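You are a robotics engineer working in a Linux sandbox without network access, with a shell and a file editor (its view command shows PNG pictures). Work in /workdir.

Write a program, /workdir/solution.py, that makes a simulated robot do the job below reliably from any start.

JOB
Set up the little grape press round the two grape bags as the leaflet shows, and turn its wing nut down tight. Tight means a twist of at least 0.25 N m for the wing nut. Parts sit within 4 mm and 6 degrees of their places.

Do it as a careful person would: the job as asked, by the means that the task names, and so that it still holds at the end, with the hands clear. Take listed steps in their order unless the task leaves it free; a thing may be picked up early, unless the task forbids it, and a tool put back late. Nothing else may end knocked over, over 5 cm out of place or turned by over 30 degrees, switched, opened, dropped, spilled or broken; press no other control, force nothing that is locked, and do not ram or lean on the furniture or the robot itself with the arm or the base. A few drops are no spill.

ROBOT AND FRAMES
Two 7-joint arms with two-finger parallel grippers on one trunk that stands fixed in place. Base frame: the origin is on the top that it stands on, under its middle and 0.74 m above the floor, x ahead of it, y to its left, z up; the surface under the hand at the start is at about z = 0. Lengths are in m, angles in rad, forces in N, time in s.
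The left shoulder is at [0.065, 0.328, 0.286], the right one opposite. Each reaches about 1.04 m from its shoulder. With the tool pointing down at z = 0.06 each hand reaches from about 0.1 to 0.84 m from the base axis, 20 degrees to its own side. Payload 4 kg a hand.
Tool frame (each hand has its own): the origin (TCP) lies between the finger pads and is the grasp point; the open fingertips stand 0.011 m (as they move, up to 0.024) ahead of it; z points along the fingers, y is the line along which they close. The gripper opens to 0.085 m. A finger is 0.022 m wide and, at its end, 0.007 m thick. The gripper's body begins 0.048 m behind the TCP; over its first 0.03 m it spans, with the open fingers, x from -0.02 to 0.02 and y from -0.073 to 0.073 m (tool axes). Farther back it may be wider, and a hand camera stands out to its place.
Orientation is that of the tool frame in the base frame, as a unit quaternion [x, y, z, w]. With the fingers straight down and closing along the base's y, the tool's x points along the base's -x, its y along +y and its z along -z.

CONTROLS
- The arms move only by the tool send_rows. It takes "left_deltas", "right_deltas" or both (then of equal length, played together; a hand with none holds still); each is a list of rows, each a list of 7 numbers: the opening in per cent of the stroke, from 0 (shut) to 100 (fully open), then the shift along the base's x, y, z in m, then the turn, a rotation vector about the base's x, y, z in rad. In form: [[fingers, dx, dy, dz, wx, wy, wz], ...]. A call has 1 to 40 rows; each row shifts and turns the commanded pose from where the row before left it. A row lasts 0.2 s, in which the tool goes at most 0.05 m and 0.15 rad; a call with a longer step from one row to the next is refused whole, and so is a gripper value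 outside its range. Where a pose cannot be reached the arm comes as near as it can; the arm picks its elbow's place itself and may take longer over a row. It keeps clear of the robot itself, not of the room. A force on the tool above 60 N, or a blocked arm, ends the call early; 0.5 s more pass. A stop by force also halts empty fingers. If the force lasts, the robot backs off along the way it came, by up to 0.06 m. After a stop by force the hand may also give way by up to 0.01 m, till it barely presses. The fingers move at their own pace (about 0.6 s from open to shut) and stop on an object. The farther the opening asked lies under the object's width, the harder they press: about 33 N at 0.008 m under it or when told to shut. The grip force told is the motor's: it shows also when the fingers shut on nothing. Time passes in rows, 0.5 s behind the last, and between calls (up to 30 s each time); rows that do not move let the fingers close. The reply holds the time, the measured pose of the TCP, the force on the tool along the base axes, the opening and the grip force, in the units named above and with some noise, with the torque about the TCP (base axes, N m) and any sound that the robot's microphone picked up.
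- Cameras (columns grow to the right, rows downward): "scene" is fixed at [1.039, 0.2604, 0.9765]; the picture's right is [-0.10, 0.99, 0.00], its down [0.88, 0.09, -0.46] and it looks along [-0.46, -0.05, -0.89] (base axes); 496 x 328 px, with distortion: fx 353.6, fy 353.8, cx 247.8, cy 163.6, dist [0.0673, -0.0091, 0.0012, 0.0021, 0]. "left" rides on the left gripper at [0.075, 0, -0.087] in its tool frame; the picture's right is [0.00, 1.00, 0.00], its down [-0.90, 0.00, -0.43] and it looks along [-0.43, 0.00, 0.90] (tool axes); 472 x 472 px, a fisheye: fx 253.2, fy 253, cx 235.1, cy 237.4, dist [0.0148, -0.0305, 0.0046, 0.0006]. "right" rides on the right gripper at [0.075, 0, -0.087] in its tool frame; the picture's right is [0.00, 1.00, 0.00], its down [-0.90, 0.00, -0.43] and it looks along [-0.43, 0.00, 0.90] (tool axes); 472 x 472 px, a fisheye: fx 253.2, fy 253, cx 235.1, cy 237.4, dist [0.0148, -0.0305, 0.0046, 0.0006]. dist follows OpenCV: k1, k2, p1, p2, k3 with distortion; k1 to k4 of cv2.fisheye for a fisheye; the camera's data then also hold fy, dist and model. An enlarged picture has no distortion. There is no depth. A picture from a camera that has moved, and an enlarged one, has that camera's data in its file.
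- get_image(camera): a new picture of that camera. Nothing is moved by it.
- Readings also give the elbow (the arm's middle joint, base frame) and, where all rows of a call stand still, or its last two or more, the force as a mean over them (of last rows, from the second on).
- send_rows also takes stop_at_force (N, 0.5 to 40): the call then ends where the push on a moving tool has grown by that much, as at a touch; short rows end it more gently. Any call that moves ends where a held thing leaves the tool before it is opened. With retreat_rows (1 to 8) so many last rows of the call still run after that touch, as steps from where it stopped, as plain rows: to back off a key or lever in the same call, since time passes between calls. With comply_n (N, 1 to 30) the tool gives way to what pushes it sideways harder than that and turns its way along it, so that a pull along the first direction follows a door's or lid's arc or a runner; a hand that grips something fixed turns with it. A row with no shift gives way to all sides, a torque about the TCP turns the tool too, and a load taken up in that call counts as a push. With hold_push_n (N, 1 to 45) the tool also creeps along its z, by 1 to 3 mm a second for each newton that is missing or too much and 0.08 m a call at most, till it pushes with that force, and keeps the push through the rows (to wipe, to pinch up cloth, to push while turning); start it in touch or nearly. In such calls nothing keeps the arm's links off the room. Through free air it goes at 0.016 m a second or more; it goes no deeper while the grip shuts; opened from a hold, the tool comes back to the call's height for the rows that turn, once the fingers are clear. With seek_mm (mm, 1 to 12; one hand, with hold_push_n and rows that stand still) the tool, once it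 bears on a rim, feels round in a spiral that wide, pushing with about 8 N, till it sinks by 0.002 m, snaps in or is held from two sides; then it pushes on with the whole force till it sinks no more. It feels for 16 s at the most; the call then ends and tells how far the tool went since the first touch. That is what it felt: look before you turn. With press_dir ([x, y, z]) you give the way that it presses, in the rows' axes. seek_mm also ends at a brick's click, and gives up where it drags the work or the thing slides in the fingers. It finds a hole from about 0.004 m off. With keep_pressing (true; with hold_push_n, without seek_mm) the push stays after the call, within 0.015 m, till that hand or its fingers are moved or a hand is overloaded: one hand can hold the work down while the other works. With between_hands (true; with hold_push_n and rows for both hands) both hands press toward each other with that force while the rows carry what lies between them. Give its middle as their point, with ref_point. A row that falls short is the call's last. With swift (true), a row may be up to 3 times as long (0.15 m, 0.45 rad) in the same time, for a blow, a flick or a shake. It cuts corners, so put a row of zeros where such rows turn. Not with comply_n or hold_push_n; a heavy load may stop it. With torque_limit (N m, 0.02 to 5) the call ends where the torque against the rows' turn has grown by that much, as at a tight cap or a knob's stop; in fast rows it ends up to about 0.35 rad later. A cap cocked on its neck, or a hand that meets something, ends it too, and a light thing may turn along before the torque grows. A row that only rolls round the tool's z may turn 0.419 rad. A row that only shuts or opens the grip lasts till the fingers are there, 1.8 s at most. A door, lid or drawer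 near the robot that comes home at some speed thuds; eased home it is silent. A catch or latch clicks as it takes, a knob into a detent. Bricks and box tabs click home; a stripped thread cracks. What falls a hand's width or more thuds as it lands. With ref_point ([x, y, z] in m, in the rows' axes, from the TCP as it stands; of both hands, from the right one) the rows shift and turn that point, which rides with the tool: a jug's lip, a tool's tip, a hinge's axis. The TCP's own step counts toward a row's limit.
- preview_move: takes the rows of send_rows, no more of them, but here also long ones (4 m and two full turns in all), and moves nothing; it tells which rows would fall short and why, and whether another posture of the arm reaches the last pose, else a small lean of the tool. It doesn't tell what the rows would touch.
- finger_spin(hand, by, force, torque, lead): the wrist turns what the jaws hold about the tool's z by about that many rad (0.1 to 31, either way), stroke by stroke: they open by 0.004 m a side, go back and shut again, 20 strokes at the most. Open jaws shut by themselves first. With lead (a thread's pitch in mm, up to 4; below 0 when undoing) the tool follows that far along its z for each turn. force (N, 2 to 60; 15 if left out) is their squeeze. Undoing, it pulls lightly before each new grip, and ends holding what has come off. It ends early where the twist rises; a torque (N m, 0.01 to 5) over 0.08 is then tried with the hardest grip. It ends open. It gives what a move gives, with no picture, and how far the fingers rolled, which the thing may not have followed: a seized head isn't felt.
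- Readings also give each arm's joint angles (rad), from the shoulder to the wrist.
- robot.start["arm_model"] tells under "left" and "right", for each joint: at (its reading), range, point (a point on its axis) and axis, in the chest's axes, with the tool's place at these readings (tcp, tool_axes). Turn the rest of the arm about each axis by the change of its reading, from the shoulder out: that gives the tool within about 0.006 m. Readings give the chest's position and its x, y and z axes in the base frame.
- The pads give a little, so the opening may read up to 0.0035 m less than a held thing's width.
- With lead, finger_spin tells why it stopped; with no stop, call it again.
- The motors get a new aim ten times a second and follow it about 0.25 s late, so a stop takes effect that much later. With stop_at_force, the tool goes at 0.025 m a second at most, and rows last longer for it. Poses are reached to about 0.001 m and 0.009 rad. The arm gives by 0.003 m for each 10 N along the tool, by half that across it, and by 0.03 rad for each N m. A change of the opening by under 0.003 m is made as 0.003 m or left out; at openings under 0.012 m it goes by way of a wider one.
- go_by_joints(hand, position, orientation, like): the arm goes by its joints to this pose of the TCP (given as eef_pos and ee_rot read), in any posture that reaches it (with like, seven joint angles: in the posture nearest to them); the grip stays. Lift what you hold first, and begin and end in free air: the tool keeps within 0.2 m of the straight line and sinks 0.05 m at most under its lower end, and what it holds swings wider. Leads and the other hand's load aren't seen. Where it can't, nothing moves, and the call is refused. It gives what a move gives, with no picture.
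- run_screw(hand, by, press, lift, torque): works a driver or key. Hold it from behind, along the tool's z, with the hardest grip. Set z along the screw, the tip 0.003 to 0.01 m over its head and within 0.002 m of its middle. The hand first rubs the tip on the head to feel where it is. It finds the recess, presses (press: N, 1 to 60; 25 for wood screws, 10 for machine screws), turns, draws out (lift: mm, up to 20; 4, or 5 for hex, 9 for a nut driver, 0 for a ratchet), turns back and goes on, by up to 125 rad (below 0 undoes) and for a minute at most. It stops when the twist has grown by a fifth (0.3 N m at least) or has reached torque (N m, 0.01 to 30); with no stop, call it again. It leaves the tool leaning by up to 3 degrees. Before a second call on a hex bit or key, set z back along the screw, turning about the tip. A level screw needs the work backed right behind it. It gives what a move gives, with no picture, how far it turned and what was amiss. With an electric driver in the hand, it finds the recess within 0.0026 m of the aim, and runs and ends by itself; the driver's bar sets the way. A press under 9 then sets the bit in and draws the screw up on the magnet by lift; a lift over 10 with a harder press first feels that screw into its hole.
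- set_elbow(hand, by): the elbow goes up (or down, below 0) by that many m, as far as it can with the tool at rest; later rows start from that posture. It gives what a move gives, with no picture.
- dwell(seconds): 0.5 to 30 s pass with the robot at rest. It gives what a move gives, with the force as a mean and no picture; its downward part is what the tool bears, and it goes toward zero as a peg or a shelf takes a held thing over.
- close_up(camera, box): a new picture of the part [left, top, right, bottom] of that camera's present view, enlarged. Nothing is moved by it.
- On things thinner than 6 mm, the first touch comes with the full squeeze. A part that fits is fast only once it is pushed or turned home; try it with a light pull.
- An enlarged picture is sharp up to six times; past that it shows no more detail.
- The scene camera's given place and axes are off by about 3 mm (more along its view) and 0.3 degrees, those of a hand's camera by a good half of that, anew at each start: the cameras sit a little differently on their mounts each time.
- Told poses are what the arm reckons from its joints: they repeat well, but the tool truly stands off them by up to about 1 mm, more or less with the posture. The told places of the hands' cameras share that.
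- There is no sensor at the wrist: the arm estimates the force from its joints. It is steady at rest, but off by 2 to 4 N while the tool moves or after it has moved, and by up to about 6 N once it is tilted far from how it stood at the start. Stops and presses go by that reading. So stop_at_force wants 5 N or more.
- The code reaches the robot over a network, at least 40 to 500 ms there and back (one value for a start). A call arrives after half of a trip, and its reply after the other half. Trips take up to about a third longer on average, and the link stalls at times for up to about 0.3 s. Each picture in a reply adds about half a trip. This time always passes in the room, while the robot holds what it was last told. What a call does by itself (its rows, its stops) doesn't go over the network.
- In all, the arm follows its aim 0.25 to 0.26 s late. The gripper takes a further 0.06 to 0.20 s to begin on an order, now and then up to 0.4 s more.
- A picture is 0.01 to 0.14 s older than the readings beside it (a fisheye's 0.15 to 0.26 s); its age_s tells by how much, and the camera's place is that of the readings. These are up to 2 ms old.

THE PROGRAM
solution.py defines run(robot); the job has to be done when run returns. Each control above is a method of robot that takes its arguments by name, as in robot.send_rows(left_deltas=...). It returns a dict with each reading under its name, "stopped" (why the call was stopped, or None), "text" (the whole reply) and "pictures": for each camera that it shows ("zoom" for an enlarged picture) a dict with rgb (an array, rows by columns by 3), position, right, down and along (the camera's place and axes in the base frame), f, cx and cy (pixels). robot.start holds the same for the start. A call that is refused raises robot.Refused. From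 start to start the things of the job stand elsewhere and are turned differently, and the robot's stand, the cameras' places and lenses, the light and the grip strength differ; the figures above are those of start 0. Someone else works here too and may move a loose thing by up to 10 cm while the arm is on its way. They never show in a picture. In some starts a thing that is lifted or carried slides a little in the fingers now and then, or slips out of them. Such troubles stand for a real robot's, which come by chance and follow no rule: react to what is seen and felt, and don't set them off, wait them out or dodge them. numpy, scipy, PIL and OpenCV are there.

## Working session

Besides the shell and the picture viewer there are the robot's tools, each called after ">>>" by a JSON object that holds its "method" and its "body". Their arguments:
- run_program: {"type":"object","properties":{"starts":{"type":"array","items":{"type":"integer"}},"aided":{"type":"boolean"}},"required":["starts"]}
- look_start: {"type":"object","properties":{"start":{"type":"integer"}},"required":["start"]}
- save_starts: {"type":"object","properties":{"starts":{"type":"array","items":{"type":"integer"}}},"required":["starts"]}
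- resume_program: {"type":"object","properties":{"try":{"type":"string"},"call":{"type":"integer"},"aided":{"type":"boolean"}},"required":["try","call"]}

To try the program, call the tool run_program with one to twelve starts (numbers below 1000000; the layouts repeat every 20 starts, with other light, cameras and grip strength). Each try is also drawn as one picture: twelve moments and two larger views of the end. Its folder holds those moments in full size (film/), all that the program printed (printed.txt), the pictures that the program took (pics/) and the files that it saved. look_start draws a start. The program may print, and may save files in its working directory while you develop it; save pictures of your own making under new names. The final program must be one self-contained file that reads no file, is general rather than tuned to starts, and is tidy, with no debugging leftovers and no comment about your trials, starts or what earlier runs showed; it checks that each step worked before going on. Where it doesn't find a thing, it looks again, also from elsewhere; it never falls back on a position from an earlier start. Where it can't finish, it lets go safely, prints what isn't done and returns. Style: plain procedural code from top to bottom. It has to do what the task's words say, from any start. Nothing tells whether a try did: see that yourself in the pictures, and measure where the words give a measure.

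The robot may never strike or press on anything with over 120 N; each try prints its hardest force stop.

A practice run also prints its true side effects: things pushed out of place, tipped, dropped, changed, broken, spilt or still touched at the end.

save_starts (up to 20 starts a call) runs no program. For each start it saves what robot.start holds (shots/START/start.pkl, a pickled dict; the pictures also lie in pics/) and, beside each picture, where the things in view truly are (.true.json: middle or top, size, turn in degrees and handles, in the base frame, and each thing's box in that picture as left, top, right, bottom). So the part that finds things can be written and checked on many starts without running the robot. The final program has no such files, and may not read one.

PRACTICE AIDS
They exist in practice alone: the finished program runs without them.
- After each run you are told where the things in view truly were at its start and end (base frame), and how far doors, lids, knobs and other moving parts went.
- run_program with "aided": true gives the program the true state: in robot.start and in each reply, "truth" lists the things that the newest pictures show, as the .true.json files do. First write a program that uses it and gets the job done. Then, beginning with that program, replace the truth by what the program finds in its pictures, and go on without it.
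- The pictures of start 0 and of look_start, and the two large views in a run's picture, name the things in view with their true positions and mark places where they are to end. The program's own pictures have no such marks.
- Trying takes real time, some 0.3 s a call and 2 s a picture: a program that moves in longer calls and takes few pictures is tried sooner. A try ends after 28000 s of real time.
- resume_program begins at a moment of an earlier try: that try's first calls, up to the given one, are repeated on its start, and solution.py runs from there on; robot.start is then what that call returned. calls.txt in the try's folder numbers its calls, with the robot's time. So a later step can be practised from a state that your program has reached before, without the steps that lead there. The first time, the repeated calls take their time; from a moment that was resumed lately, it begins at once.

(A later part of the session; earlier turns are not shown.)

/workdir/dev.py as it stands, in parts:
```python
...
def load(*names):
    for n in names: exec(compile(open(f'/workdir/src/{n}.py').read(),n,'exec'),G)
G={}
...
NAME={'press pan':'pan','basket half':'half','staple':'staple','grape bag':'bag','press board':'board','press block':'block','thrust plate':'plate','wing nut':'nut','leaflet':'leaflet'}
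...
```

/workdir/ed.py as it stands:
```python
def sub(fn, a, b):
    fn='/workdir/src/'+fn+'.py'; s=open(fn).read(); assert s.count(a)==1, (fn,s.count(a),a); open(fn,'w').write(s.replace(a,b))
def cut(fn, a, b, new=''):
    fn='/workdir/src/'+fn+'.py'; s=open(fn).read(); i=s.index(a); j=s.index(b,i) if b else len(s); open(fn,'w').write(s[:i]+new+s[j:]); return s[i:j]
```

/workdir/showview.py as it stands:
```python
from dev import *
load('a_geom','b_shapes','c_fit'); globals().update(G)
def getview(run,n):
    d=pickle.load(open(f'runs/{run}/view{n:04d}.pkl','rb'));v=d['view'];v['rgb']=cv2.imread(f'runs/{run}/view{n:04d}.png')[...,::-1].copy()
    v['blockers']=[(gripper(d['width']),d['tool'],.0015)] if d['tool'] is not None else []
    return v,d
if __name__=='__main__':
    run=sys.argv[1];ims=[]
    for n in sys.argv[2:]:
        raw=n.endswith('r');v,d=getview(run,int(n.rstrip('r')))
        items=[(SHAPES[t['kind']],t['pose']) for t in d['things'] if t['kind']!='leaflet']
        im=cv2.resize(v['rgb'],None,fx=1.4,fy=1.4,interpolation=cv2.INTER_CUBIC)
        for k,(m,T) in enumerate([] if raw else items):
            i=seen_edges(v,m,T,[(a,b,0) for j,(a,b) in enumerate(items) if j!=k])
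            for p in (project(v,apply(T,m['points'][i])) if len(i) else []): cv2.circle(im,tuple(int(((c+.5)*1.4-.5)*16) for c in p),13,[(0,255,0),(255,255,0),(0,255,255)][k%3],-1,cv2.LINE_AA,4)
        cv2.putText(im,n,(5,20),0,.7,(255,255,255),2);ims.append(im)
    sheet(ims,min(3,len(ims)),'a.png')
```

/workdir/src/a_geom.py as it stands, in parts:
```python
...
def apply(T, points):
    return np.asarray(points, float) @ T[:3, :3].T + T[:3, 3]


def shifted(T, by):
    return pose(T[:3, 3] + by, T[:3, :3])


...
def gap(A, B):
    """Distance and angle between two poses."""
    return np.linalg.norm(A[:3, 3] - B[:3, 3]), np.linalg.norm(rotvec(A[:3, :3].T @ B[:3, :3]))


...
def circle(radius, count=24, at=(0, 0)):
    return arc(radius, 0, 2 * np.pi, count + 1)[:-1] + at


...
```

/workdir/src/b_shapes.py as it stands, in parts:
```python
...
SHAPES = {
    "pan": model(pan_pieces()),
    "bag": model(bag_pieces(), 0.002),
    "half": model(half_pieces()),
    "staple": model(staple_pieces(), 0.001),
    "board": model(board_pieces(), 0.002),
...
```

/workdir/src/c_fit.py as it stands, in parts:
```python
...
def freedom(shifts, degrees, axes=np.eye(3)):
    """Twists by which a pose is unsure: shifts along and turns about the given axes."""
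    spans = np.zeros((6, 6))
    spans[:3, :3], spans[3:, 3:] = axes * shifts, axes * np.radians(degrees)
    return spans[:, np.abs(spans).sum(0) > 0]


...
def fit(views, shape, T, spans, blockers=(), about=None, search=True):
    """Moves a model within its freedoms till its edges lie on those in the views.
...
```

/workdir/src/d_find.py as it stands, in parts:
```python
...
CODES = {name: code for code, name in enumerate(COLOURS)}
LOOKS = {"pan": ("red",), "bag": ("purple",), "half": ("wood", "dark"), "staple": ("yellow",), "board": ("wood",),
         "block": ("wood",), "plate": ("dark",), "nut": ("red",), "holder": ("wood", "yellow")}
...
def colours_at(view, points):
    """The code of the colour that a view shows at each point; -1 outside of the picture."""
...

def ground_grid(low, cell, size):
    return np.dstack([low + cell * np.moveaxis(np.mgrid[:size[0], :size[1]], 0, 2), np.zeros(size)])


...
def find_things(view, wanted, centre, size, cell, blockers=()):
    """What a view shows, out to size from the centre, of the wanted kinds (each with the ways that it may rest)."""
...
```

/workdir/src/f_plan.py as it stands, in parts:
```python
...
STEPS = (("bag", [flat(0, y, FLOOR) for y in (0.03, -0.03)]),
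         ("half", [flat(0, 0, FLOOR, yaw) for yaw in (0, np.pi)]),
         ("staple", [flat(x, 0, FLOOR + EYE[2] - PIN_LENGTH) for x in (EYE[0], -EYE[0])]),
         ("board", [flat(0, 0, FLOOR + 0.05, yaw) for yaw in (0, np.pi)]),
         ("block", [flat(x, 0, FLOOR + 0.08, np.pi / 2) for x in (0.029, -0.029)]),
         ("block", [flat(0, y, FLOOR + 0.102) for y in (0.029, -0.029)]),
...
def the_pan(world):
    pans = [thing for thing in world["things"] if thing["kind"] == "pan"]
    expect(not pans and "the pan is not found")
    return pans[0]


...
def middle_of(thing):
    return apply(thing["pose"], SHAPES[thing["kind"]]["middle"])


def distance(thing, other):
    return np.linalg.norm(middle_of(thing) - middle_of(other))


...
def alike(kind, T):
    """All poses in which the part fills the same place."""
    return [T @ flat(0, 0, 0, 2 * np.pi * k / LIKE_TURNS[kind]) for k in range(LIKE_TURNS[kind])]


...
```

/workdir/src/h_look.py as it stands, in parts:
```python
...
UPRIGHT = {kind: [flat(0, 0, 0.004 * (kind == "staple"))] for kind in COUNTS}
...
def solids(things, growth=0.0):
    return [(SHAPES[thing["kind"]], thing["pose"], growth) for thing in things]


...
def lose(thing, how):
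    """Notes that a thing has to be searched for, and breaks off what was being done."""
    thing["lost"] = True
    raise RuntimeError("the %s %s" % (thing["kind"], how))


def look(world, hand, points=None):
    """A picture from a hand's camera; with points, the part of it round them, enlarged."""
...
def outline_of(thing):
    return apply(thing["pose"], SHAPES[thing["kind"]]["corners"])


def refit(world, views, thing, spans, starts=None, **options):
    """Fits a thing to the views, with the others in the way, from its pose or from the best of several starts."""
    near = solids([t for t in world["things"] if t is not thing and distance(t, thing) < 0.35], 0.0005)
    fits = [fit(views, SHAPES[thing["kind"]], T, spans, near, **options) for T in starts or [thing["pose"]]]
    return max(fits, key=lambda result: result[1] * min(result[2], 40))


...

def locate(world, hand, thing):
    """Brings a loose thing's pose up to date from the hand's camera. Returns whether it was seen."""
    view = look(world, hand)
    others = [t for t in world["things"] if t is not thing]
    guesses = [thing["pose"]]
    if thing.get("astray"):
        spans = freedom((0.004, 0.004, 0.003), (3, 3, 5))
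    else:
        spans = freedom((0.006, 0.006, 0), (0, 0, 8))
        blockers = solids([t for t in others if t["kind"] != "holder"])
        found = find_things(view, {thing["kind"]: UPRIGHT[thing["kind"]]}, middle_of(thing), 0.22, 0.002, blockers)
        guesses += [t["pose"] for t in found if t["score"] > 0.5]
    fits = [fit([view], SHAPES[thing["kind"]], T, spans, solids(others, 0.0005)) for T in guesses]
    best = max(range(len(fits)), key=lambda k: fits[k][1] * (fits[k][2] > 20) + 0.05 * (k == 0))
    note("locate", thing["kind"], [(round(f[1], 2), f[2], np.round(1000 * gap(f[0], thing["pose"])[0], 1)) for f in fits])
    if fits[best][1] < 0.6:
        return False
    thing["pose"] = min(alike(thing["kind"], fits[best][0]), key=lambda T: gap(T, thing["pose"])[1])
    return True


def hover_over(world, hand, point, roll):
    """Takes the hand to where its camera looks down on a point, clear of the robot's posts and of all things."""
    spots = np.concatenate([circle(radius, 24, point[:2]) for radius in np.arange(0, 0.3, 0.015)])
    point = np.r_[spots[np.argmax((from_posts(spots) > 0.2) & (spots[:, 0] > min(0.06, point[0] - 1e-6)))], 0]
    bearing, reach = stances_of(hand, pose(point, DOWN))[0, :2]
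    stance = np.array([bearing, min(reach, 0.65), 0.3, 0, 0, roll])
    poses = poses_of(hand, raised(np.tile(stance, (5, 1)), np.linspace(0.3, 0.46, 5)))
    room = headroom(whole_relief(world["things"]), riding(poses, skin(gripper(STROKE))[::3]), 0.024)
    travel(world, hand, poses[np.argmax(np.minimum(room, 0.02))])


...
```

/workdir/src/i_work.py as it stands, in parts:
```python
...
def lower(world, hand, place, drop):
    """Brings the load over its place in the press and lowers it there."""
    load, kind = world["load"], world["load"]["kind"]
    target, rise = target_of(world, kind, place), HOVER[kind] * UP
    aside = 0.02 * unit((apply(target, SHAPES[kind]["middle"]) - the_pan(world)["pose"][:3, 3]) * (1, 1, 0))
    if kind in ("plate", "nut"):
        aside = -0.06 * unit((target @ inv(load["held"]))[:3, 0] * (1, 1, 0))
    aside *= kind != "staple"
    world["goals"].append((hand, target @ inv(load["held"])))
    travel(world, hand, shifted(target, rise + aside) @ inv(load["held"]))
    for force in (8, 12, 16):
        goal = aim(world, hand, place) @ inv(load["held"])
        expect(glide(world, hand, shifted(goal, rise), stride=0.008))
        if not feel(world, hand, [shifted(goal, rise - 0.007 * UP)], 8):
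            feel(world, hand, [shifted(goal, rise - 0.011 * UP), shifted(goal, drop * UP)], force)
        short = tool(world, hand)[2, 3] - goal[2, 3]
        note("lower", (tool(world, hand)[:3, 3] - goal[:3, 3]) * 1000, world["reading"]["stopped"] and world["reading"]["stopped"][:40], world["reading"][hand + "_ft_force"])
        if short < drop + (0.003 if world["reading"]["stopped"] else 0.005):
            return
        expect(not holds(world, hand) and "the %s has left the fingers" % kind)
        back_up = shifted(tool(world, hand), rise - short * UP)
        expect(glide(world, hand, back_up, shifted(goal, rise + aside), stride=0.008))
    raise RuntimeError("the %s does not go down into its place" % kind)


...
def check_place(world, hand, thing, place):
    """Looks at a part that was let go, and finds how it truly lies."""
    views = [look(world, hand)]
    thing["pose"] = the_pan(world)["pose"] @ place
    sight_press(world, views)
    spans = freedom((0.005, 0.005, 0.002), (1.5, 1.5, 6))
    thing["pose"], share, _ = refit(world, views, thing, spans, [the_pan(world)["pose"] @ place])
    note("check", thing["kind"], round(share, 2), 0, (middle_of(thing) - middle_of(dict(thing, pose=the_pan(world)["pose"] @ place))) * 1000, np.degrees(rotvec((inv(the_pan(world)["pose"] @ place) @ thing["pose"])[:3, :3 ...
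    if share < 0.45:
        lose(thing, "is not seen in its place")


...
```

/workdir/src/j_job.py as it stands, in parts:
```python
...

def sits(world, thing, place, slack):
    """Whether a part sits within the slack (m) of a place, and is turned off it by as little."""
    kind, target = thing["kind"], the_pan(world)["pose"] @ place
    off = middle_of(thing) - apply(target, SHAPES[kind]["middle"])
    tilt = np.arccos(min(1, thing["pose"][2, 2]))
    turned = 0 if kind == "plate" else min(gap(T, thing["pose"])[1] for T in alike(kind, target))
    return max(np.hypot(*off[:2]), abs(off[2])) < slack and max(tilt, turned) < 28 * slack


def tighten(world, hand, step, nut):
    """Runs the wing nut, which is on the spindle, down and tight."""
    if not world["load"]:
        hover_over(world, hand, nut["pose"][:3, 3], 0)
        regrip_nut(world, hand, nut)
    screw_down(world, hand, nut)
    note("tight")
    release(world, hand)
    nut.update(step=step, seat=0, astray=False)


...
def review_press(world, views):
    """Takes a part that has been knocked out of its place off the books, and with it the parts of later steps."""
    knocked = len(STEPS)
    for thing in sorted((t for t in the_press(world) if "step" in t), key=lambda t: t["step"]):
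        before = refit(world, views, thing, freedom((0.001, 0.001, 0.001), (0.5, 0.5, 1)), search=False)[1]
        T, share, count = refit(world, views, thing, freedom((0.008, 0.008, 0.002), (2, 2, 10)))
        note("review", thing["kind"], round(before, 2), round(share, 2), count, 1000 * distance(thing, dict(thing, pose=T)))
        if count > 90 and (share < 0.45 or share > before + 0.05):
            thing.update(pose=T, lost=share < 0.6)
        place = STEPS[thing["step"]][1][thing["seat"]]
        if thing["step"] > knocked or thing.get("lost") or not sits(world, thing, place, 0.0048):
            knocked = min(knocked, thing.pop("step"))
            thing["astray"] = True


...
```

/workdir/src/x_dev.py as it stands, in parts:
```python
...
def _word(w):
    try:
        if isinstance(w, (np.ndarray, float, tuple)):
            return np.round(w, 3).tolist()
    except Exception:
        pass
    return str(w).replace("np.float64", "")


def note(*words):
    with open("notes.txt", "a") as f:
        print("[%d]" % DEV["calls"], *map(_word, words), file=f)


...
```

```bash
cd /workdir && awk -F'[][]' '$2>=143 && $2<=180 || $2>=250 && $2<=305' runs/034_start150/notes.txt | grep -v -E "joints|posture" | cut -c1-200; python showview.py 034_start150 170 176 269r; python - <<'E'
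from showview import *
for n in (150,170,176,184,262,269,289,291):
    try: v,d=getview('034_start150',n)
    except Exception: continue
    print(n,[(t['name'][:6],t['centre'],t['yaw'],t.get('tilt')) for t in d['truth'] if t['name'] in('staple','basket half')])
E
```

```text
[143] set down [-0.083, -0.109, -0.113] None
[146] [('block', [0.727, 0.143], 47), ('block', [0.313, -0.17], 127), ('pan', [0.433, 0.066], 46), ('board', [0.79, 0.405], 103), ('board', [0.228, -0.235], -126), ('staple', [0.582, -0.027], 135), ('
[146] plan staple right 0.7 [0.582, -0.027, 0.004] 0.054 [0.525, 0.603, 0.094, 0.0, 0.0, 1.829] False
[150] locate staple [((0.85), 144, (3.5)), ((0.73), 142, (7.7))]
[152] locate staple [((0.42), 146, (3.2)), ((0.79), 144, (12.0))]
[152] plan staple right 0.7 [0.578, -0.02, 0.004] 0.054 [0.539, 0.603, 0.094, 0.0, 0.0, 1.81] False
[154] locate staple [((0.81), 144, (4.2)), ((0.79), 143, (3.6))]
[156] locate staple [((0.72), 146, (1.8)), ((0.78), 145, (0.9))]
[159] grip 0.034 28.3 [0.001, 0.007]
[161] load staple 1.0 0 1 [2.437, -0.138] [2.949, -0.486, 0.173] [-0.088, -7.216, 3.738] w 0.034
[164] load staple 1.0 0 1 [-0.428, 1.205] [-0.346, -1.104, -0.22] [-0.015, 0.289, -0.049] w 0.034
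[164] press 0.72 0 [-0.535, 1.908, 0.0] 0.0 -0.7
[164] eyes [[84.882, -11.172, 124.992], [85.398, 10.695, 123.876]]
[167] lower [1.145, 0.792, 10.154] stopped in row 9 (right hand): the force [0.2, -0.1, 0.7]
[170] load staple 1.0 0 1 [0.191, 0.745] [0.153, 0.079, 0.133] [-0.183, -0.239, -0.999] w 0.034
[170] press 0.74 0 [0.451, 0.151, 0.0] 0.0 -0.478
[170] eyes [[85.342, 10.764, 123.885], [84.838, -11.22, 125.041]]
[173] lower [1.342, 0.7, 9.447] stopped in row 9 (right hand): the force [2.2, 0.2, 0.7]
[176] load staple 1.0 0 1 [-0.622, 0.493] [-0.507, 0.172, -0.359] [0.627, 2.745, -0.613] w 0.034
[176] press 0.75 0 [-0.268, 0.092, 0.0] 0.0 0.585
[176] eyes [[85.054, -11.243, 125.075], [85.373, 10.532, 123.88]]
[179] lower [-0.281, 1.273, 10.203] None [0.2, -1.8, 14.7]
[180] TROUBLE the staple does not go down into its place  [0.482, 0.134, 0.195]
[250] grip 0.034 28.3 [0.001, 0.009]
[252] load staple 0.99 0 1 [-0.142, 0.853] [-0.099, 0.71, -0.049] [0.075, -0.677, -0.312] w 0.034
[256] load staple 0.99 0 1 [0.179, 1.538] [0.174, -0.067, 0.169] [0.056, -0.081, 0.167] w 0.034
[256] press 0.68 0 [0.264, -2.284, 0.0] 0.0 0.189
[256] eyes [[85.599, 11.346, 123.895], [85.492, -11.225, 125.142]]
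[259] lower [1.086, 1.094, 33.881] stopped in row 4 (left hand): the force  [0.5, -1.3, -0.7]
[262] load staple 1.0 0 30 [-0.407, -0.597] [-0.338, 0.215, -0.259] [-0.667, -16.6, 0.367] w 0.034
[262] press 0.79 0 [-0.216, -0.374, 0.0] 0.0 0.278
[262] eyes [[85.774, -11.475, 125.202], [85.53, 12.233, 123.895]]
[265] lower [-0.373, 0.222, 0.284] None [-0.2, -0.1, 1.0]
[269] press 0.88 0 [-0.34, -0.401, 0.0] 0.0 0.286
[269] check staple 0.99 0 [-0.037, -0.019, -0.345] [-0.007, -0.542, -0.569]
[269] plan staple left 1.3 [0.582, -0.025, 0.004] 0.054 [-0.547, 0.502, 0.063, 0.0, -0.419, -0.24] False
[271] locate staple [((0.65), 88, (3.2)), ((0.66), 88, (3.2))]
[273] locate staple [((0.91), 88, (0.7)), ((0.93), 88, (0.8))]
[276] grip 0.034 28.9 [0.001, 0.004]
[278] load staple 0.96 0 1 [0.283, 2.607] [0.283, -0.004, 0.228] [0.159, -1.87, 0.022] w 0.034
[282] load staple 1.0 0 1 [-0.617, -0.016] [-0.5, -0.211, -0.364] [0.096, 1.6, 0.358] w 0.034
[282] press 0.87 0 [0.307, 1.824, 0.0] 0.0 -0.248
[282] eyes [[-85.136, -11.371, 125.65], [-85.565, 9.39, 125.268]]
[285] lower [-0.531, 0.587, 0.272] None [-2.4, 1.1, 3.3]
[289] press 0.91 0 [0.236, 0.295, 0.0] 0.0 -0.162
[289] check staple 0.83 0 [4.787, 4.554, -0.069] [-0.04, -0.318, 0.084]
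[289] plan staple left 0.7 [0.369, 0.019, 0.099] 0.054 [-0.783, 0.439, 0.189, 0.001, 0.006, 1.589] False
[291] locate staple [((0.66), 89, (2.8))]
[293] locate staple [((0.72), 90, (4.0))]
[296] grip 0.034 29.1 [0.0, 0.007]
[298] load staple 0.99 0 1 [-8.431, 5.839] [-9.185, 0.178, -1.429] [0.155, -1.459, -0.618] w 0.034
[302] load staple 0.99 0 1 [-0.348, 1.098] [-0.165, -0.152, -0.097] [0.006, 0.314, -0.105] w 0.034
[302] press 0.81 0 [0.105, -1.185, 0.0] 0.0 0.309
[302] eyes [[-84.725, 9.771, 125.338], [-84.705, -11.442, 125.64]]
[305] lower [-0.297, 0.406, 0.863] None [-1.0, 0.4, 0.3]
150 [('basket', [0.452, 0.047, 0.09], -135.0, 0), ('staple', [0.522, -0.086, 0.033], 135.0, 0), ('basket', [0.392, 0.099, 0.093], 44.0, 5), ('staple', [0.58, -0.025, 0.032], 135.0, 7)]
170 [('basket', [0.452, 0.048, 0.09], -134.0, 0), ('staple', [0.522, -0.086, 0.033], 135.0, 0), ('basket', [0.392, 0.099, 0.093], 44.0, 5), ('staple', [0.482, 0.136, 0.167], 46.0, 0)]
176 [('basket', [0.452, 0.049, 0.09], -134.0, 0), ('staple', [0.522, -0.086, 0.033], 135.0, 0), ('basket', [0.392, 0.099, 0.093], 44.0, 5), ('staple', [0.482, 0.135, 0.168], 46.0, 3)]
184 [('basket', [0.452, 0.048, 0.09], -134.0, 0), ('staple', [0.522, -0.086, 0.033], 135.0, 0), ('basket', [0.392, 0.099, 0.093], 44.0, 5), ('staple', [0.58, -0.025, 0.072], 139.0, 1)]
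262 [('basket', [0.452, 0.048, 0.09], -134.0, 0), ('staple', [0.486, 0.14, 0.171], 45.0, 16), ('basket', [0.395, 0.101, 0.09], 47.0, 0), ('staple', [0.582, -0.028, 0.033], 135.0, 0)]
269 [('basket', [0.452, 0.048, 0.09], -134.0, 0), ('staple', [0.482, 0.137, 0.128], 46.0, 0), ('basket', [0.395, 0.101, 0.09], 47.0, 0), ('staple', [0.582, -0.028, 0.033], 135.0, 0)]
289 [('basket', [0.452, 0.048, 0.09], -134.0, 0), ('staple', [0.482, 0.136, 0.128], 46.0, 0), ('basket', [0.395, 0.102, 0.09], 46.0, 0), ('staple', [0.364, 0.014, 0.128], -134.0, 0)]
291 [('basket', [0.452, 0.048, 0.09], -134.0, 0), ('staple', [0.482, 0.136, 0.128], 46.0, 0), ('basket', [0.395, 0.102, 0.09], 46.0, 0), ('staple', [0.364, 0.014, 0.128], -134.0, 0)]
```

View /workdir/v/a.png

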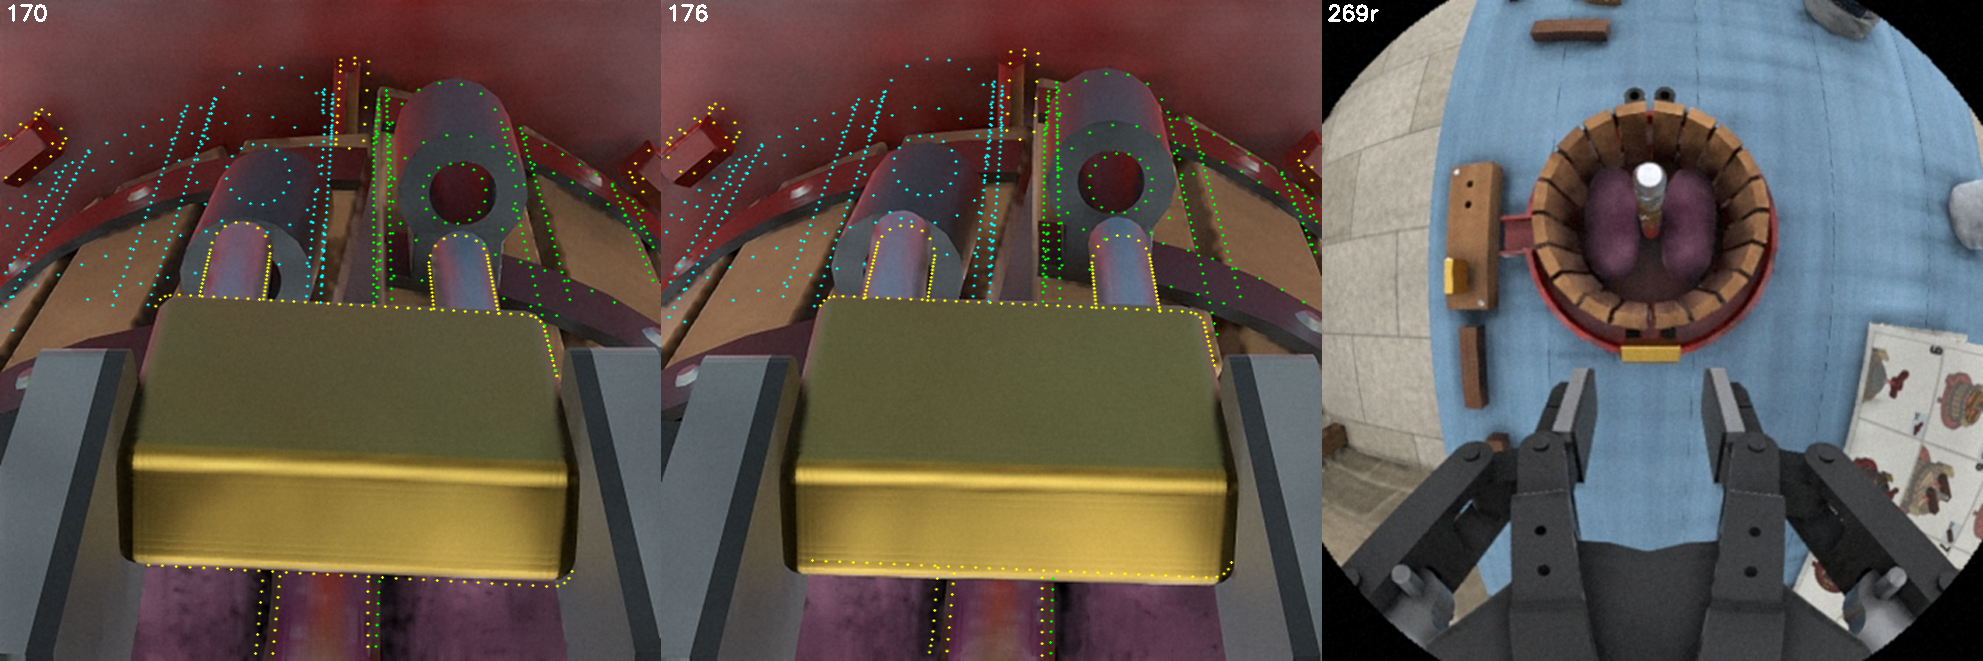

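```bash
cd /workdir && awk -F'[][]' '$2>=80 && $2<=125' runs/034_start150/notes.txt | grep -v -E "joints|posture|locate" | cut -c1-200; python - <<'E'
from showview import *
import glob
for f in sorted(glob.glob('runs/034_start150/view*.pkl')):
    n=int(f[-8:-4])
    if 85<n<150:
        d=pickle.load(open(f,'rb'))
        print(n,[(t['centre'],t['yaw'],t.get('tilt')) for t in d['truth'] if t['name'] in('basket half',)])
print('tilted halves in other runs')
for r in sorted(glob.glob('runs/0[23]*')):
    out=[]
    for f in sorted(glob.glob(r+'/view*.pkl')):
        d=pickle.load(open(f,'rb'))
        for t in d['truth'] or []:
            if t['name']=='basket half' and 0.091<t['centre'][2]<0.1 and not any(l and x['kind']=='half' for l,x in zip(d['load'],d['things'])): out.append((int(f[-8:-4]),t['centre'][2],t['tilt']))
    if out: print(r,out[0],out[-1],len(out))
E
```

```text
[80] press 0.89 0 [0.126, 0.238, 0.0] 0.0 0.493
[80] check bag 0.96 0 [-1.007, -0.739, 0.336] [0.077, -0.122, -0.842]
[80] plan half left 1.0 [0.558, 0.305, 0.0] 0.03 [-0.292, 0.454, 0.117, 0.0, -0.314, 1.934] False
[83] plan half left 1.0 [0.606, 0.376, 0.0] 0.04 [-0.142, 0.529, 0.117, 0.0, 0.314, -1.005] False
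[90] grip 0.011 28.6 [0.001, 0.004]
[92] load half 0.77 0 1 [0.905, 0.934] [0.259, 0.99, 0.584] [0.637, -0.221, 0.073] w 0.011
[95] load half 0.79 0 1 [0.107, 0.515] [-0.196, -0.161, 0.026] [-0.078, 0.013, 0.067] w 0.011
[95] press 0.87 0 [0.271, 0.042, 0.0] 0.0 -1.011
[98] lower [-0.306, 0.144, 0.194] None [1.3, -0.6, -1.1]
[102] press 0.93 0 [0.254, -0.354, 0.0] 0.0 0.097
[102] check half 0.87 0 [0.326, -0.251, -1.427] [0.041, 0.46, 0.132]
[102] plan half left 1.0 [0.192, -0.071, 0.0] 0.03 [-1.505, 0.345, 0.117, 0.0, -0.314, 1.634] False
[109] grip 0.011 28.8 [0.0, 0.005]
[111] load half 0.87 0 1 [0.031, 1.633] [-0.458, -0.998, -0.212] [-0.673, -0.285, 0.327] w 0.011
[116] load half 0.88 0 1 [0.727, 1.118] [0.313, -0.342, 0.307] [-0.443, -0.21, -0.143] w 0.011
[116] press 0.91 0 [-0.525, 0.322, 0.0] 0.0 0.307
[119] lower [0.128, -0.14, 0.931] None [0.6, 0.6, 1.5]
[123] press 0.93 0 [0.108, -0.601, 0.0] 0.0 -0.027
[123] check half 0.86 0 [0.008, -0.185, -0.692] [0.287, -0.145, 0.015]
[123] plan staple left 0.7 [0.581, -0.025, 0.004] 0.054 [-0.598, 0.63, 0.094, 0.0, 0.0, -0.198] False
87 [([0.18, -0.034, 0.05], 16.0, 0), ([0.569, 0.366, 0.05], 106.0, 0)]
92 [([0.18, -0.034, 0.05], 16.0, 0), ([0.569, 0.366, 0.076], 105.0, 0)]
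94 [([0.18, -0.034, 0.05], 16.0, 0), ([0.38, 0.116, 0.12], 47.0, 0)]
95 [([0.18, -0.034, 0.05], 16.0, 0), ([0.38, 0.116, 0.12], 47.0, 0)]
102 [([0.18, -0.034, 0.05], 16.0, 0), ([0.396, 0.102, 0.09], 46.0, 0)]
104 [([0.18, -0.034, 0.05], 16.0, 0), ([0.396, 0.102, 0.09], 46.0, 0)]
106 [([0.18, -0.034, 0.05], 16.0, 0), ([0.396, 0.102, 0.09], 46.0, 0)]
111 [([0.18, -0.034, 0.076], 16.0, 1), ([0.396, 0.102, 0.09], 46.0, 0)]
115 [([0.466, 0.034, 0.12], -134.0, 1), ([0.396, 0.102, 0.09], 46.0, 0)]
116 [([0.466, 0.034, 0.12], -134.0, 1), ([0.396, 0.102, 0.09], 46.0, 0)]
123 [([0.452, 0.049, 0.09], -134.0, 0), ([0.396, 0.102, 0.09], 46.0, 0)]
125 [([0.452, 0.049, 0.09], -134.0, 0), ([0.396, 0.102, 0.09], 46.0, 0)]
127 [([0.452, 0.049, 0.09], -134.0, 0), ([0.396, 0.102, 0.09], 46.0, 0)]
132 [([0.452, 0.049, 0.09], -134.0, 0), ([0.396, 0.102, 0.09], 46.0, 0)]
141 [([0.452, 0.047, 0.09], -135.0, 0), ([0.392, 0.099, 0.093], 44.0, 5)]
142 [([0.452, 0.047, 0.09], -135.0, 0), ([0.392, 0.099, 0.093], 44.0, 5)]
tilted halves in other runs
runs/022_start13 (136, 0.093, 5) (147, 0.093, 5) 5
runs/034_start150 (141, 0.093, 5) (256, 0.093, 5) 40
```

```bash
cd /workdir && cat src/c_fit.py
```

```text
# ---------------------------------------------------------------- fitting models to pictures

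def project(view, points):
    """Pixels of points given in the base frame."""
    x, y, z = apply(inv(view["pose"]), np.atleast_2d(points)).T
    k = view.get("dist")
    if view.get("model") == "fisheye":
        r = np.hypot(x, y) + 1e-12
        a = np.arctan2(r, z)
        scale = a * (1 + a * a * (k[0] + a * a * (k[1] + a * a * (k[2] + a * a * k[3])))) / r
        u, v = x * scale, y * scale
    else:
        u, v = x / np.maximum(z, 1e-3), y / np.maximum(z, 1e-3)
        if k is not None:
            r2 = np.minimum(u * u + v * v, 2.0)
            scale = 1 + r2 * (k[0] + r2 * (k[1] + r2 * k[4]))
            u, v = (u * scale + 2 * k[2] * u * v + k[3] * (r2 + 2 * u * u),
                    v * scale + 2 * k[3] * u * v + k[2] * (r2 + 2 * v * v))
    return np.stack([view["cx"] + view["f"] * u, view["cy"] + view.get("fy", view["f"]) * v], 1)


def in_picture(view, pixels, border=3):
    rows, cols = view["rgb"].shape[:2]
    inside = ((pixels >= border) & (pixels <= np.array([cols, rows]) - 1 - border)).all(1)
    if view.get("model") == "fisheye":
        inside &= np.hypot(pixels[:, 0] - view["cx"], pixels[:, 1] - view["cy"]) < 1.08 * view["f"]
    return inside


def sample(image, pixels):
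    flat_pixels = np.asarray(pixels, np.float32).reshape(-1, 2)
    padded = np.resize(flat_pixels, (len(flat_pixels) // 1000 + 1, 1000, 2))
    values = cv2.remap(image, padded, None, cv2.INTER_LINEAR, borderMode=cv2.BORDER_REPLICATE)
    return values.reshape(-1, *image.shape[2:])[:len(flat_pixels)].reshape(*pixels.shape[:-1], *image.shape[2:])


def seen_edges(view, shape, T, blockers=()):
    """Indices of the model's edge points that a view shows."""
    eye = view["pose"][:3, 3]
    facing = np.einsum("nfk,nk->nf", shape["faces"], apply(inv(T), eye) - shape["points"]) > 0
    index = np.flatnonzero((facing[:, 0] != facing[:, 1]) | (shape["crease"] & facing[:, 0]))
    index = index[in_picture(view, project(view, apply(T, shape["points"][index])))]
    blockers = [(shape, T, -0.0002), *blockers, *view.get("blockers", ())]
    return index[~hidden(apply(T, shape["points"][index]), eye, blockers)]


def edge_profiles(view, shape, T, reach, blockers=()):
    """Contrast across each visible edge, out to reach metres on either side, and how a shift moves the edge."""
    index = seen_edges(view, shape, T, blockers)
    points = apply(T, shape["points"][index])
    pixels = project(view, points)
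    moves = np.stack([project(view, points + 1e-5 * axis) - pixels for axis in np.eye(3)], 2) / 1e-5
    along = np.einsum("nij,nj->ni", moves, shape["runs"][index] @ T[:3, :3].T)
    scale = np.linalg.norm(moves, axis=(1, 2)) / np.sqrt(2)
    keep = np.linalg.norm(along, axis=1) > 0.25 * scale
    if keep.sum() < 5:
        return None
    index, points, pixels, moves, along = index[keep], points[keep], pixels[keep], moves[keep], unit(along[keep])
    across = np.stack([along[:, 1], -along[:, 0]], 1)
    scale = float(np.median(scale))
    step = max(0.6, reach * scale / 28)
    count = int(max(6, reach * scale / step)) + 2
    offsets = step * np.arange(-count, count + 1)
    image = cv2.GaussianBlur(view["rgb"].astype(np.float32), (0, 0), max(0.7, 0.7 * step))
    line = pixels[:, None] + offsets[None, :, None] * across[:, None]
    spread = max(1.0, 0.001 * scale)
    colour = sum(sample(image, line + s * spread * along[:, None]) for s in (-1, 0, 1)) / 3
    change = (colour[:, 2:] - colour[:, :-2]) @ CONTRAST / (colour[:, 1:-1].mean(2, keepdims=True) + 25)
    strength = np.linalg.norm(change, axis=2) * max(1.0, 1.1 / step)
    return {"index": index, "points": points, "pixels": pixels, "across": across, "strength": strength, "step": step,
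            "scale": scale, "slope": np.einsum("ni,nij->nj", across, moves)}


def edge_peaks(profile):
    """Offsets in pixels of the contrast peaks across each edge, and how much each counts (0 to 1)."""
    s = profile["strength"]
    before, here, after = s[:, :-2], s[:, 1:-1], s[:, 2:]
    fine = np.clip(0.5 * (before - after) / np.minimum(before - 2 * here + after, -1e-9), -0.5, 0.5)
    offsets = (np.arange(here.shape[1]) - here.shape[1] // 2 + fine) * profile["step"]
    weight = here ** 2 / (here ** 2 + 0.07 ** 2) * (0.6 + 0.4 * here / (here + 0.3))
    return offsets, np.where((here >= before) & (here > after), weight, 0)


def pull(profile, moved, width):
    """For edges moved by so many pixels: what is left to the nearest good peak, and its weight."""
    if "peaks" not in profile:
        profile["peaks"] = edge_peaks(profile)
    offsets, weight = profile["peaks"]
    rest = offsets - moved[:, None]
    near = weight * np.exp(-0.5 * (rest / width) ** 2)
    rows, best = np.arange(len(rest)), near.argmax(1)
    return rest[rows, best], near[rows, best]


def twist_slope(profile, about):
    return np.c_[profile["slope"], np.cross(profile["points"] - about, profile["slope"])]


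def freedom(shifts, degrees, axes=np.eye(3)):
    """Twists by which a pose is unsure: shifts along and turns about the given axes."""
    spans = np.zeros((6, 6))
    spans[:3, :3], spans[3:, 3:] = axes * shifts, axes * np.radians(degrees)
    return spans[:, np.abs(spans).sum(0) > 0]


def coarse_search(profiles, spans, about, size):
    """The twist, out of a grid over the three widest freedoms, that lays the most edges on contrast."""
    moves = np.linalg.norm(spans[:3], axis=0) + size * np.linalg.norm(spans[3:], axis=0)
    wide = np.argsort(-moves)[:3]
    cell = max(0.0006, (np.prod(2 * moves[wide]) / 6000) ** (1 / len(wide)))
    grid = np.array(list(itertools.product(*[np.linspace(-1, 1, 2 * int(m / cell) + 1) * (m >= cell)
                                             for m in moves[wide]])))
    twists = grid @ spans[:, wide].T
    total, count = np.zeros(len(grid)), 0
    for profile in profiles:
        some = slice(None, None, len(profile["index"]) // 300 + 1)
        weight = edge_peaks(profile)[1][some]
        width = max(0.6 * cell * profile["scale"] / profile["step"], 1.0)
        places = np.arange(weight.shape[1])
        near = (weight[:, None, :] * np.exp(-0.5 * ((places[:, None] - places) / width) ** 2)).max(2)
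        near[:, [0, -1]] = 0
        moved = twist_slope(profile, about)[some] @ twists.T / profile["step"] + len(places) // 2
        total += np.take_along_axis(near, np.clip(np.rint(moved), 0, len(places) - 1).astype(int), 1).sum(0)
        count += len(near)
    return twists[np.argmax(total / count - 0.02 * (grid ** 2).sum(1))]


def fit(views, shape, T, spans, blockers=(), about=None, search=True):
    """Moves a model within its freedoms till its edges lie on those in the views.

    Returns the pose, the share of its visible edge points that found an edge, and their number."""
    start, anchor = T, shape["middle"] if about is None else apply(inv(T), about)
    size = 0.7 * shape["radius"]
    for span in ((spans, 0.4 * spans) if search else ()):
        about = apply(T, anchor)
        reach = np.linalg.norm(span[:3], axis=0).max() * 1.4 + size * np.linalg.norm(span[3:], axis=0).max()
        profiles = [p for p in (edge_profiles(v, shape, T, reach + 0.001, blockers) for v in views) if p]
        if profiles:
            T = twisted(T, coarse_search(profiles, span, about, size), about)
    share, count = 0.0, 0
    for width in (0.0009, 0.0005, 0.00035):
        about = apply(T, anchor)
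        profiles = [p for p in (edge_profiles(v, shape, T, 4 * width, blockers) for v in views) if p]
        if not profiles:
            return start, 0.0, 0
        so_far = np.r_[about - apply(start, anchor), rotvec(T[:3, :3] @ start[:3, :3].T)]
        so_far = np.linalg.lstsq(spans, so_far, rcond=None)[0]
        x = np.zeros(spans.shape[1])
        for _ in range(5):
            normal, right, found = 4 * np.eye(len(x)), -4 * (so_far + x), []
            for profile in profiles:
                slope = twist_slope(profile, about) @ spans
                pixels = max(width * profile["scale"], 0.8)
                rest, weight = pull(profile, slope @ x, pixels)
                found.append(weight)
                weight = weight / max(0.0007 * profile["scale"], 1.5) ** 2
                normal += slope.T @ (weight[:, None] * slope)
                right += slope.T @ (weight * rest)
            x += np.linalg.solve(normal, right)
        T = twisted(T, spans @ x, about)
        share, count = np.mean(np.concatenate(found) > 0.15), sum(map(len, found))
    return T, share, count
```

```bash
cd /workdir && cat > t_stfit.py <<'E'
from showview import *
load('d_find','e_reach','f_plan'); globals().update(G)
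import re
KIND=sys.argv[1]
def cases():
  for r in sorted(glob.glob('runs/03[0-4]_*')):
    if not glob.glob(r+'/notes.txt'): continue
    for n,what in re.findall(r'\[(\d+)\] (locate|check) '+KIND,open(r+'/notes.txt').read()):
        v,d=getview(r[5:],int(n));v['blockers'].append((SHAPES['robot'],np.eye(4),0))
        tp=d['tool'][:3,3]
        th=min((t for t in d['things'] if t['kind']==KIND),key=lambda t:np.linalg.norm(middle_of(t)[:2]-tp[:2]))
        tr=min((t for t in d['truth'] if NAME.get(t['name'])==KIND),key=lambda t:np.linalg.norm(np.array(t['centre'])-middle_of(th)),default=None)
        if tr is None or tr.get('tilt',0)>10 or np.linalg.norm(np.array(tr['centre'])-middle_of(th))>.015: continue
        yield r[5:],n,what,v,th,tr,[(SHAPES[t['kind']],t['pose'],.0005) for t in d['things'] if t is not th and distance(t,th)<.3]
def shade(v,T):
    sh=SHAPES[KIND];pts=apply(T,np.array([.9*c+.1*sh['pieces'][0]['middle'] for c in sh['pieces'][0]['corners']]))
    return (colours_at(v,pts)==CODES[LOOKS[KIND][0]]).mean()
R=[]
for r,n,what,v,th,tr,bl in cases():
    sp=freedom((0.006,0.006,0),(0,0,8)) if what=='locate' else freedom((0.005,0.005,0.002),(1.5,1.5,6))
    T0=th['pose'];sh=SHAPES[KIND]
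    err=lambda f:1000*np.linalg.norm((apply(f[0],sh['middle'])-tr['centre'])[:2])
    a=fit([v],sh,T0,sp,bl);b=[a,fit([v],sh,T0,sp,bl,search=False)]
    c=b+[fit([v],sh,shifted(T0,np.r_[o,0]),sp,bl,search=False) for o in circle(.003,4)]
    best=lambda fs:max(fs,key=lambda f:f[1])
    R.append((err(a),err(best(b)),err(best(c))))
    if max(R[-1])>3.5: print(r,n,what,'tilt',tr.get('tilt'),[(round(err(f),1),round(f[1],2),round(shade(v,f[0]),2)) for f in c])
R=np.array(R);print(len(R),R.mean(0),(R>3).sum(0))
E
python t_stfit.py staple 2>&1 | sed 's/np.float64//g' | cut -c1-220
```

```text
030_start126 119 locate tilt 0 [((4.5), (0.86), (0.75)), ((0.9), (0.94), (1.0)), ((5.9), (0.51), (0.69)), ((1.2), (0.78), (1.0)), ((4.5), (0.86), (0.75)), ((4.3), (0.63), (0.6))]
033_start126 185 locate tilt 3 [((3.8), (0.79), (0.75)), ((3.7), (0.8), (0.75)), ((2.3), (0.83), (0.89)), ((3.7), (0.79), (0.75)), ((3.8), (0.79), (0.75)), ((5.3), (0.46), (0.59))]
033_start126 187 locate tilt 3 [((3.8), (0.65), (0.75)), ((3.8), (0.64), (0.75)), ((0.3), (0.57), (0.78)), ((4.6), (0.42), (0.73)), ((6.2), (0.45), (0.57)), ((5.6), (0.32), (0.59))]
034_start150 150 locate tilt 7 [((6.6), (0.85), (0.54)), ((1.1), (0.75), (0.82)), ((6.8), (0.77), (0.54)), ((1.2), (0.75), (0.82)), ((1.2), (0.75), (0.85)), ((6.6), (0.85), (0.53))]
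034_start150 152 locate tilt 7 [((9.8), (0.42), (0.5)), ((7.9), (0.4), (0.5)), ((9.6), (0.47), (0.5)), ((2.8), (0.51), (0.75)), ((5.0), (0.44), (0.51)), ((9.8), (0.41), (0.5))]
034_start150 291 locate tilt 0 [((10.6), (0.69), (0.32)), ((7.3), (0.57), (0.43)), ((10.9), (0.6), (0.38)), ((10.6), (0.68), (0.32)), ((7.3), (0.57), (0.43)), ((7.8), (0.43), (0.38))]
034_start150 293 locate tilt 0 [((7.7), (0.62), (0.43)), ((9.9), (0.62), (0.38)), ((10.1), (0.71), (0.38)), ((9.9), (0.63), (0.38)), ((9.0), (0.49), (0.38)), ((7.7), (0.63), (0.43))]
147 [1.50302526 1.42849891 1.40906263] [12 11  8]
```

```bash
cd /workdir && python - <<'E'
s=open('t_stfit.py').read()
s=s[:s.index('def shade')]+'''
def shade(v,T):
    sh=SHAPES[KIND];pts=apply(T,np.concatenate([.9*p['corners']+.1*p['middle'] for p in sh['pieces'] if p['solid'] and p['colour']!='pale']))
    return np.isin(colours_at(v,pts),[CODES[c] for c in LOOKS[KIND]]).mean()
R=[];rng=np.random.default_rng(0)
for r,n,what,v,th,tr,bl in list(cases())[::int(sys.argv[2])]:
    sp=freedom((0.006,0.006,0),(0,0,8)) if what=='locate' else freedom((0.005,0.005,0.002),(1.5,1.5,6))
    T0=shifted(th['pose'],np.r_[rng.normal(size=2)*.002,0]);sh=SHAPES[KIND]
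    err=lambda f:1000*np.linalg.norm((apply(f[0],sh['middle'])-tr['centre'])[:2])
    a=fit([v],sh,T0,sp,bl)
    c=[a]+[fit([v],sh,shifted(T0,np.r_[o,0]),sp,bl,search=False) for o in circle(.003,4)]
    d=[a]+[fit([v],sh,shifted(T0,np.r_[o,0]),sp*.5,bl) for o in circle(.004,4)]
    best=lambda fs,k:max(fs,key=lambda f:f[1]+k*shade(v,f[0]))
    R.append((err(a),err(best(c,0)),err(best(c,.5)),err(best(c,1)),err(best(d,.5)),err(best(d,1))))
R=np.array(R);print(KIND,len(R),R.mean(0).round(2),(R>3).sum(0),R.max(0).round(1))
'''
open('t_stfit.py','w').write(s)
E
export OMP_NUM_THREADS=1; (python t_stfit.py staple 1; python t_stfit.py block 3;python t_stfit.py bag 2; python t_stfit.py nut 1) & (python t_stfit.py board 2; python t_stfit.py plate 1; python t_stfit.py half 4); wait
```

```text
board 64 [1.04 0.99 1.   1.04 0.97 0.97] [2 1 1 2 1 1] [5.9 3.5 3.5 4.5 3.5 3.5]
staple 147 [1.61 1.45 1.36 1.35 1.27 1.27] [14 11  9  9  7  8] [13.5 10.6 10.6 10.6  5.2  5.2]
plate 64 [0.95 0.94 0.94 0.94 0.95 0.95] [0 0 0 0 0 0] [2.2 2.2 2.2 2.2 2.2 2.2]
block 84 [1.18 1.22 1.22 1.27 1.21 1.27] [3 4 4 5 4 5] [4.6 4.6 4.6 5.6 4.2 5.6]
half 33 [1.05 0.99 0.99 0.97 0.99 0.99] [0 0 0 0 0 0] [2.2 2.2 2.2 2.2 2.2 2.2]
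bag 61 [0.91 0.92 0.92 0.92 0.94 0.94] [0 0 0 0 0 0] [2.  2.  2.  2.  2.3 2.3]
nut 41 [0.86 0.86 0.86 0.86 0.85 0.85] [0 0 0 0 0 0] [1.9 1.9 1.9 1.9 1.9 1.9]
```

```bash
cd /workdir && python - <<'E'
from ed import *
sub('d_find','def ground_grid(','''def colour_share(view, kind, T):
    """The share of a part's body, in a pose, over which a view shows the part's colours."""
    points = np.concatenate([0.9 * piece["corners"] + 0.1 * piece["middle"] for piece in SHAPES[kind]["pieces"]
                             if piece["solid"] and piece["colour"] != "pale"])
    return np.isin(colours_at(view, apply(T, points)), [CODES[name] for name in LOOKS[kind]]).mean()


def ground_grid(''')
sub('h_look','''    return max(fits, key=lambda result: result[1] * min(result[2], 40))
''','''    return max(fits, key=lambda got: (got[1] + 0.5 * colour_share(views[0], thing["kind"], got[0])) * min(got[2], 40))


def round_about(T):
    """A pose, and four more close beside it."""
    return [T, *(shifted(T, np.r_[by, 0]) for by in circle(0.004, 4))]
''')
cut('h_look','def locate(','def hover_over','''def locate(world, hand, thing):
    """Brings a loose thing's pose up to date from the hand's camera. Returns whether it was seen."""
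    view, kind = look(world, hand), thing["kind"]
    if thing.get("astray"):
        spans, starts = freedom((0.003, 0.003, 0.003), (3, 3, 5)), [thing["pose"]]
    else:
        blockers = solids([t for t in world["things"] if t is not thing and t["kind"] != "holder"])
        found = find_things(view, {kind: UPRIGHT[kind]}, middle_of(thing), 0.22, 0.002, blockers)
        spans = freedom((0.003, 0.003, 0), (0, 0, 8))
        starts = round_about(thing["pose"]) + [T for t in found if t["score"] > 0.5 for T in round_about(t["pose"])]
    T, share, count = refit(world, [view], thing, spans, starts)
    note("locate", kind, round(share, 2), count, len(starts), 1000 * gap(T, thing["pose"])[0])
    if share < 0.6 or count < 20:
        return False
    thing["pose"] = min(alike(kind, T), key=lambda option: gap(option, thing["pose"])[1])
    return True


''')
sub('h_look','freedom((0.003, 0.003, 0.003), (3, 3, 5)), [thing["pose"]]','freedom((0.004, 0.004, 0.003), (3, 3, 5)), [thing["pose"]]')
sub('i_work','''    spans = freedom((0.005, 0.005, 0.002), (1.5, 1.5, 6))
    thing["pose"], share, _ = refit(world, views, thing, spans, [the_pan(world)["pose"] @ place])
''','''    spans = freedom((0.003, 0.003, 0.002), (1.5, 1.5, 6))
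    thing["pose"], share, _ = refit(world, views, thing, spans, round_about(the_pan(world)["pose"] @ place))
''')
sub('i_work','''    raise RuntimeError("the %s does not go down into its place" % kind)''','''    lose(the_pan(world), "does not take the %s, and is looked over" % kind)''')
cut('j_job','def sits(','def tighten','''def sits(world, thing, place, slack):
    """Whether a part sits within the slack (m) of a place, and is tilted and turned off it by as little."""
    kind, target = thing["kind"], the_pan(world)["pose"] @ place
    off = middle_of(thing) - apply(target, SHAPES[kind]["middle"])
    proud = np.abs(outline_of(thing)[:, 2] - outline_of(dict(thing, pose=target))[:, 2]).max()
    tilt = np.arccos(min(1, thing["pose"][2, 2]))
    turned = 0 if kind == "plate" else min(gap(T, thing["pose"])[1] for T in alike(kind, target))
    return max(np.hypot(*off[:2]), abs(off[2]), proud - 0.002) < slack and max(tilt, turned) < 28 * slack


''')
sub('j_job','freedom((0.008, 0.008, 0.002), (2, 2, 10))','freedom((0.008, 0.008, 0.003), (4, 4, 10))')
E
cat > t_loc.py <<'E'
from showview import *
load('d_find','e_reach','f_plan','g_move','h_look','hh_search','i_work','j_job'); G['note']=lambda *a:None; globals().update(G)
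import re,copy,collections
R=collections.defaultdict(list);t0=time.time()
for r in sorted(glob.glob('runs/03[03]_*'))[int(sys.argv[1])::2]:
    for n,what,KIND in re.findall(r'\[(\d+)\] (locate|check) (\w+)',open(r+'/notes.txt').read()):
        if what=='locate' and KIND!='staple' and int(n)%3: continue
        v,d=getview(r[5:],int(n));v['blockers'].append((SHAPES['robot'],np.eye(4),0));tp=d['tool'][:3,3]
        th=min((t for t in d['things'] if t['kind']==KIND and 'step' not in t),key=lambda t:np.linalg.norm(middle_of(t)[:2]-tp[:2]))
        G['look']=lambda *a:v;w={'things':d['things']};t1=time.time()
        if what=='locate': ok=locate(w,'left',th)
        else:
            place=min((T for k,ps in STEPS if k==KIND for P in ps for T in alike(KIND,P)),key=lambda T:sum(np.array(gap(the_pan(w)['pose']@T,th['pose']))*(1,.02)))
            check_place(w,'left',th,place);ok=sits(w,th,place,.0032)
        tr=min((t for t in d['truth'] if NAME.get(t['name'])==KIND),key=lambda t:np.linalg.norm(np.array(t['centre'])-middle_of(th)))
        e=1000*np.linalg.norm((middle_of(th)-tr['centre'])[:2])
        if e>3.5 or not ok: print(r[5:],n,what,KIND,ok,round(e,1),tr.get('tilt'))
        if ok: R[what,KIND].append((e,time.time()-t1))
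for k,v in sorted(R.items()): v=np.array(v);print(k,len(v),v[:,0].mean().round(2),v[:,0].max().round(1),'%.1fs'%v[:,1].mean())
E
export OMP_NUM_THREADS=1; timeout 570 python t_loc.py 0 > /tmp/l0 2>&1 & timeout 570 python t_loc.py 1 > /tmp/l1 2>&1; wait; cat /tmp/l0 /tmp/l1
```

```text
030_start130 99 locate half False 53.4 0
030_start132 136 check staple False 0.6 0
030_start132 260 check block False 3.3 0
030_start132 281 check block False 2.5 0
033_start125 204 locate block False 88.3 0
033_start142 117 locate half True 12.7 0
033_start142 151 locate staple True 4.4 0
033_start142 318 check block False 3.3 0
033_start142 337 check block False 2.5 0
('check', 'bag') 18 0.97 2.0 0.2s
('check', 'block') 34 1.15 2.5 0.2s
('check', 'board') 18 0.99 2.3 0.3s
('check', 'half') 18 1.21 2.7 0.4s
('check', 'plate') 8 0.87 2.0 0.3s
('check', 'staple') 17 1.23 2.9 0.2s
('locate', 'bag') 12 1.05 1.3 0.3s
('locate', 'block') 26 1.06 2.1 0.3s
('locate', 'board') 18 0.75 1.8 0.4s
('locate', 'half') 12 1.97 12.7 0.7s
('locate', 'nut') 9 0.75 1.2 0.3s
('locate', 'plate') 8 0.94 1.8 0.2s
('locate', 'staple') 36 1.03 4.4 0.3s
030_start134 309 check block False 2.3 0
030_start137 159 locate staple False 55.2 90
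030_start137 283 check block False 3.4 0
('check', 'bag') 18 0.73 1.5 0.2s
('check', 'block') 31 0.88 2.2 0.2s
('check', 'board') 16 1.07 2.5 0.3s
('check', 'half') 18 1.12 1.8 0.4s
('check', 'plate') 8 1.06 1.6 0.3s
('check', 'staple') 17 1.06 2.2 0.2s
('locate', 'bag') 13 0.87 1.7 0.3s
('locate', 'block') 23 0.96 1.7 0.3s
('locate', 'board') 13 0.9 1.7 0.4s
('locate', 'half') 15 0.99 2.3 0.6s
('locate', 'nut') 7 1.01 1.5 0.3s
('locate', 'plate') 8 0.72 1.4 0.3s
('locate', 'staple') 52 1.28 3.4 0.2s
```

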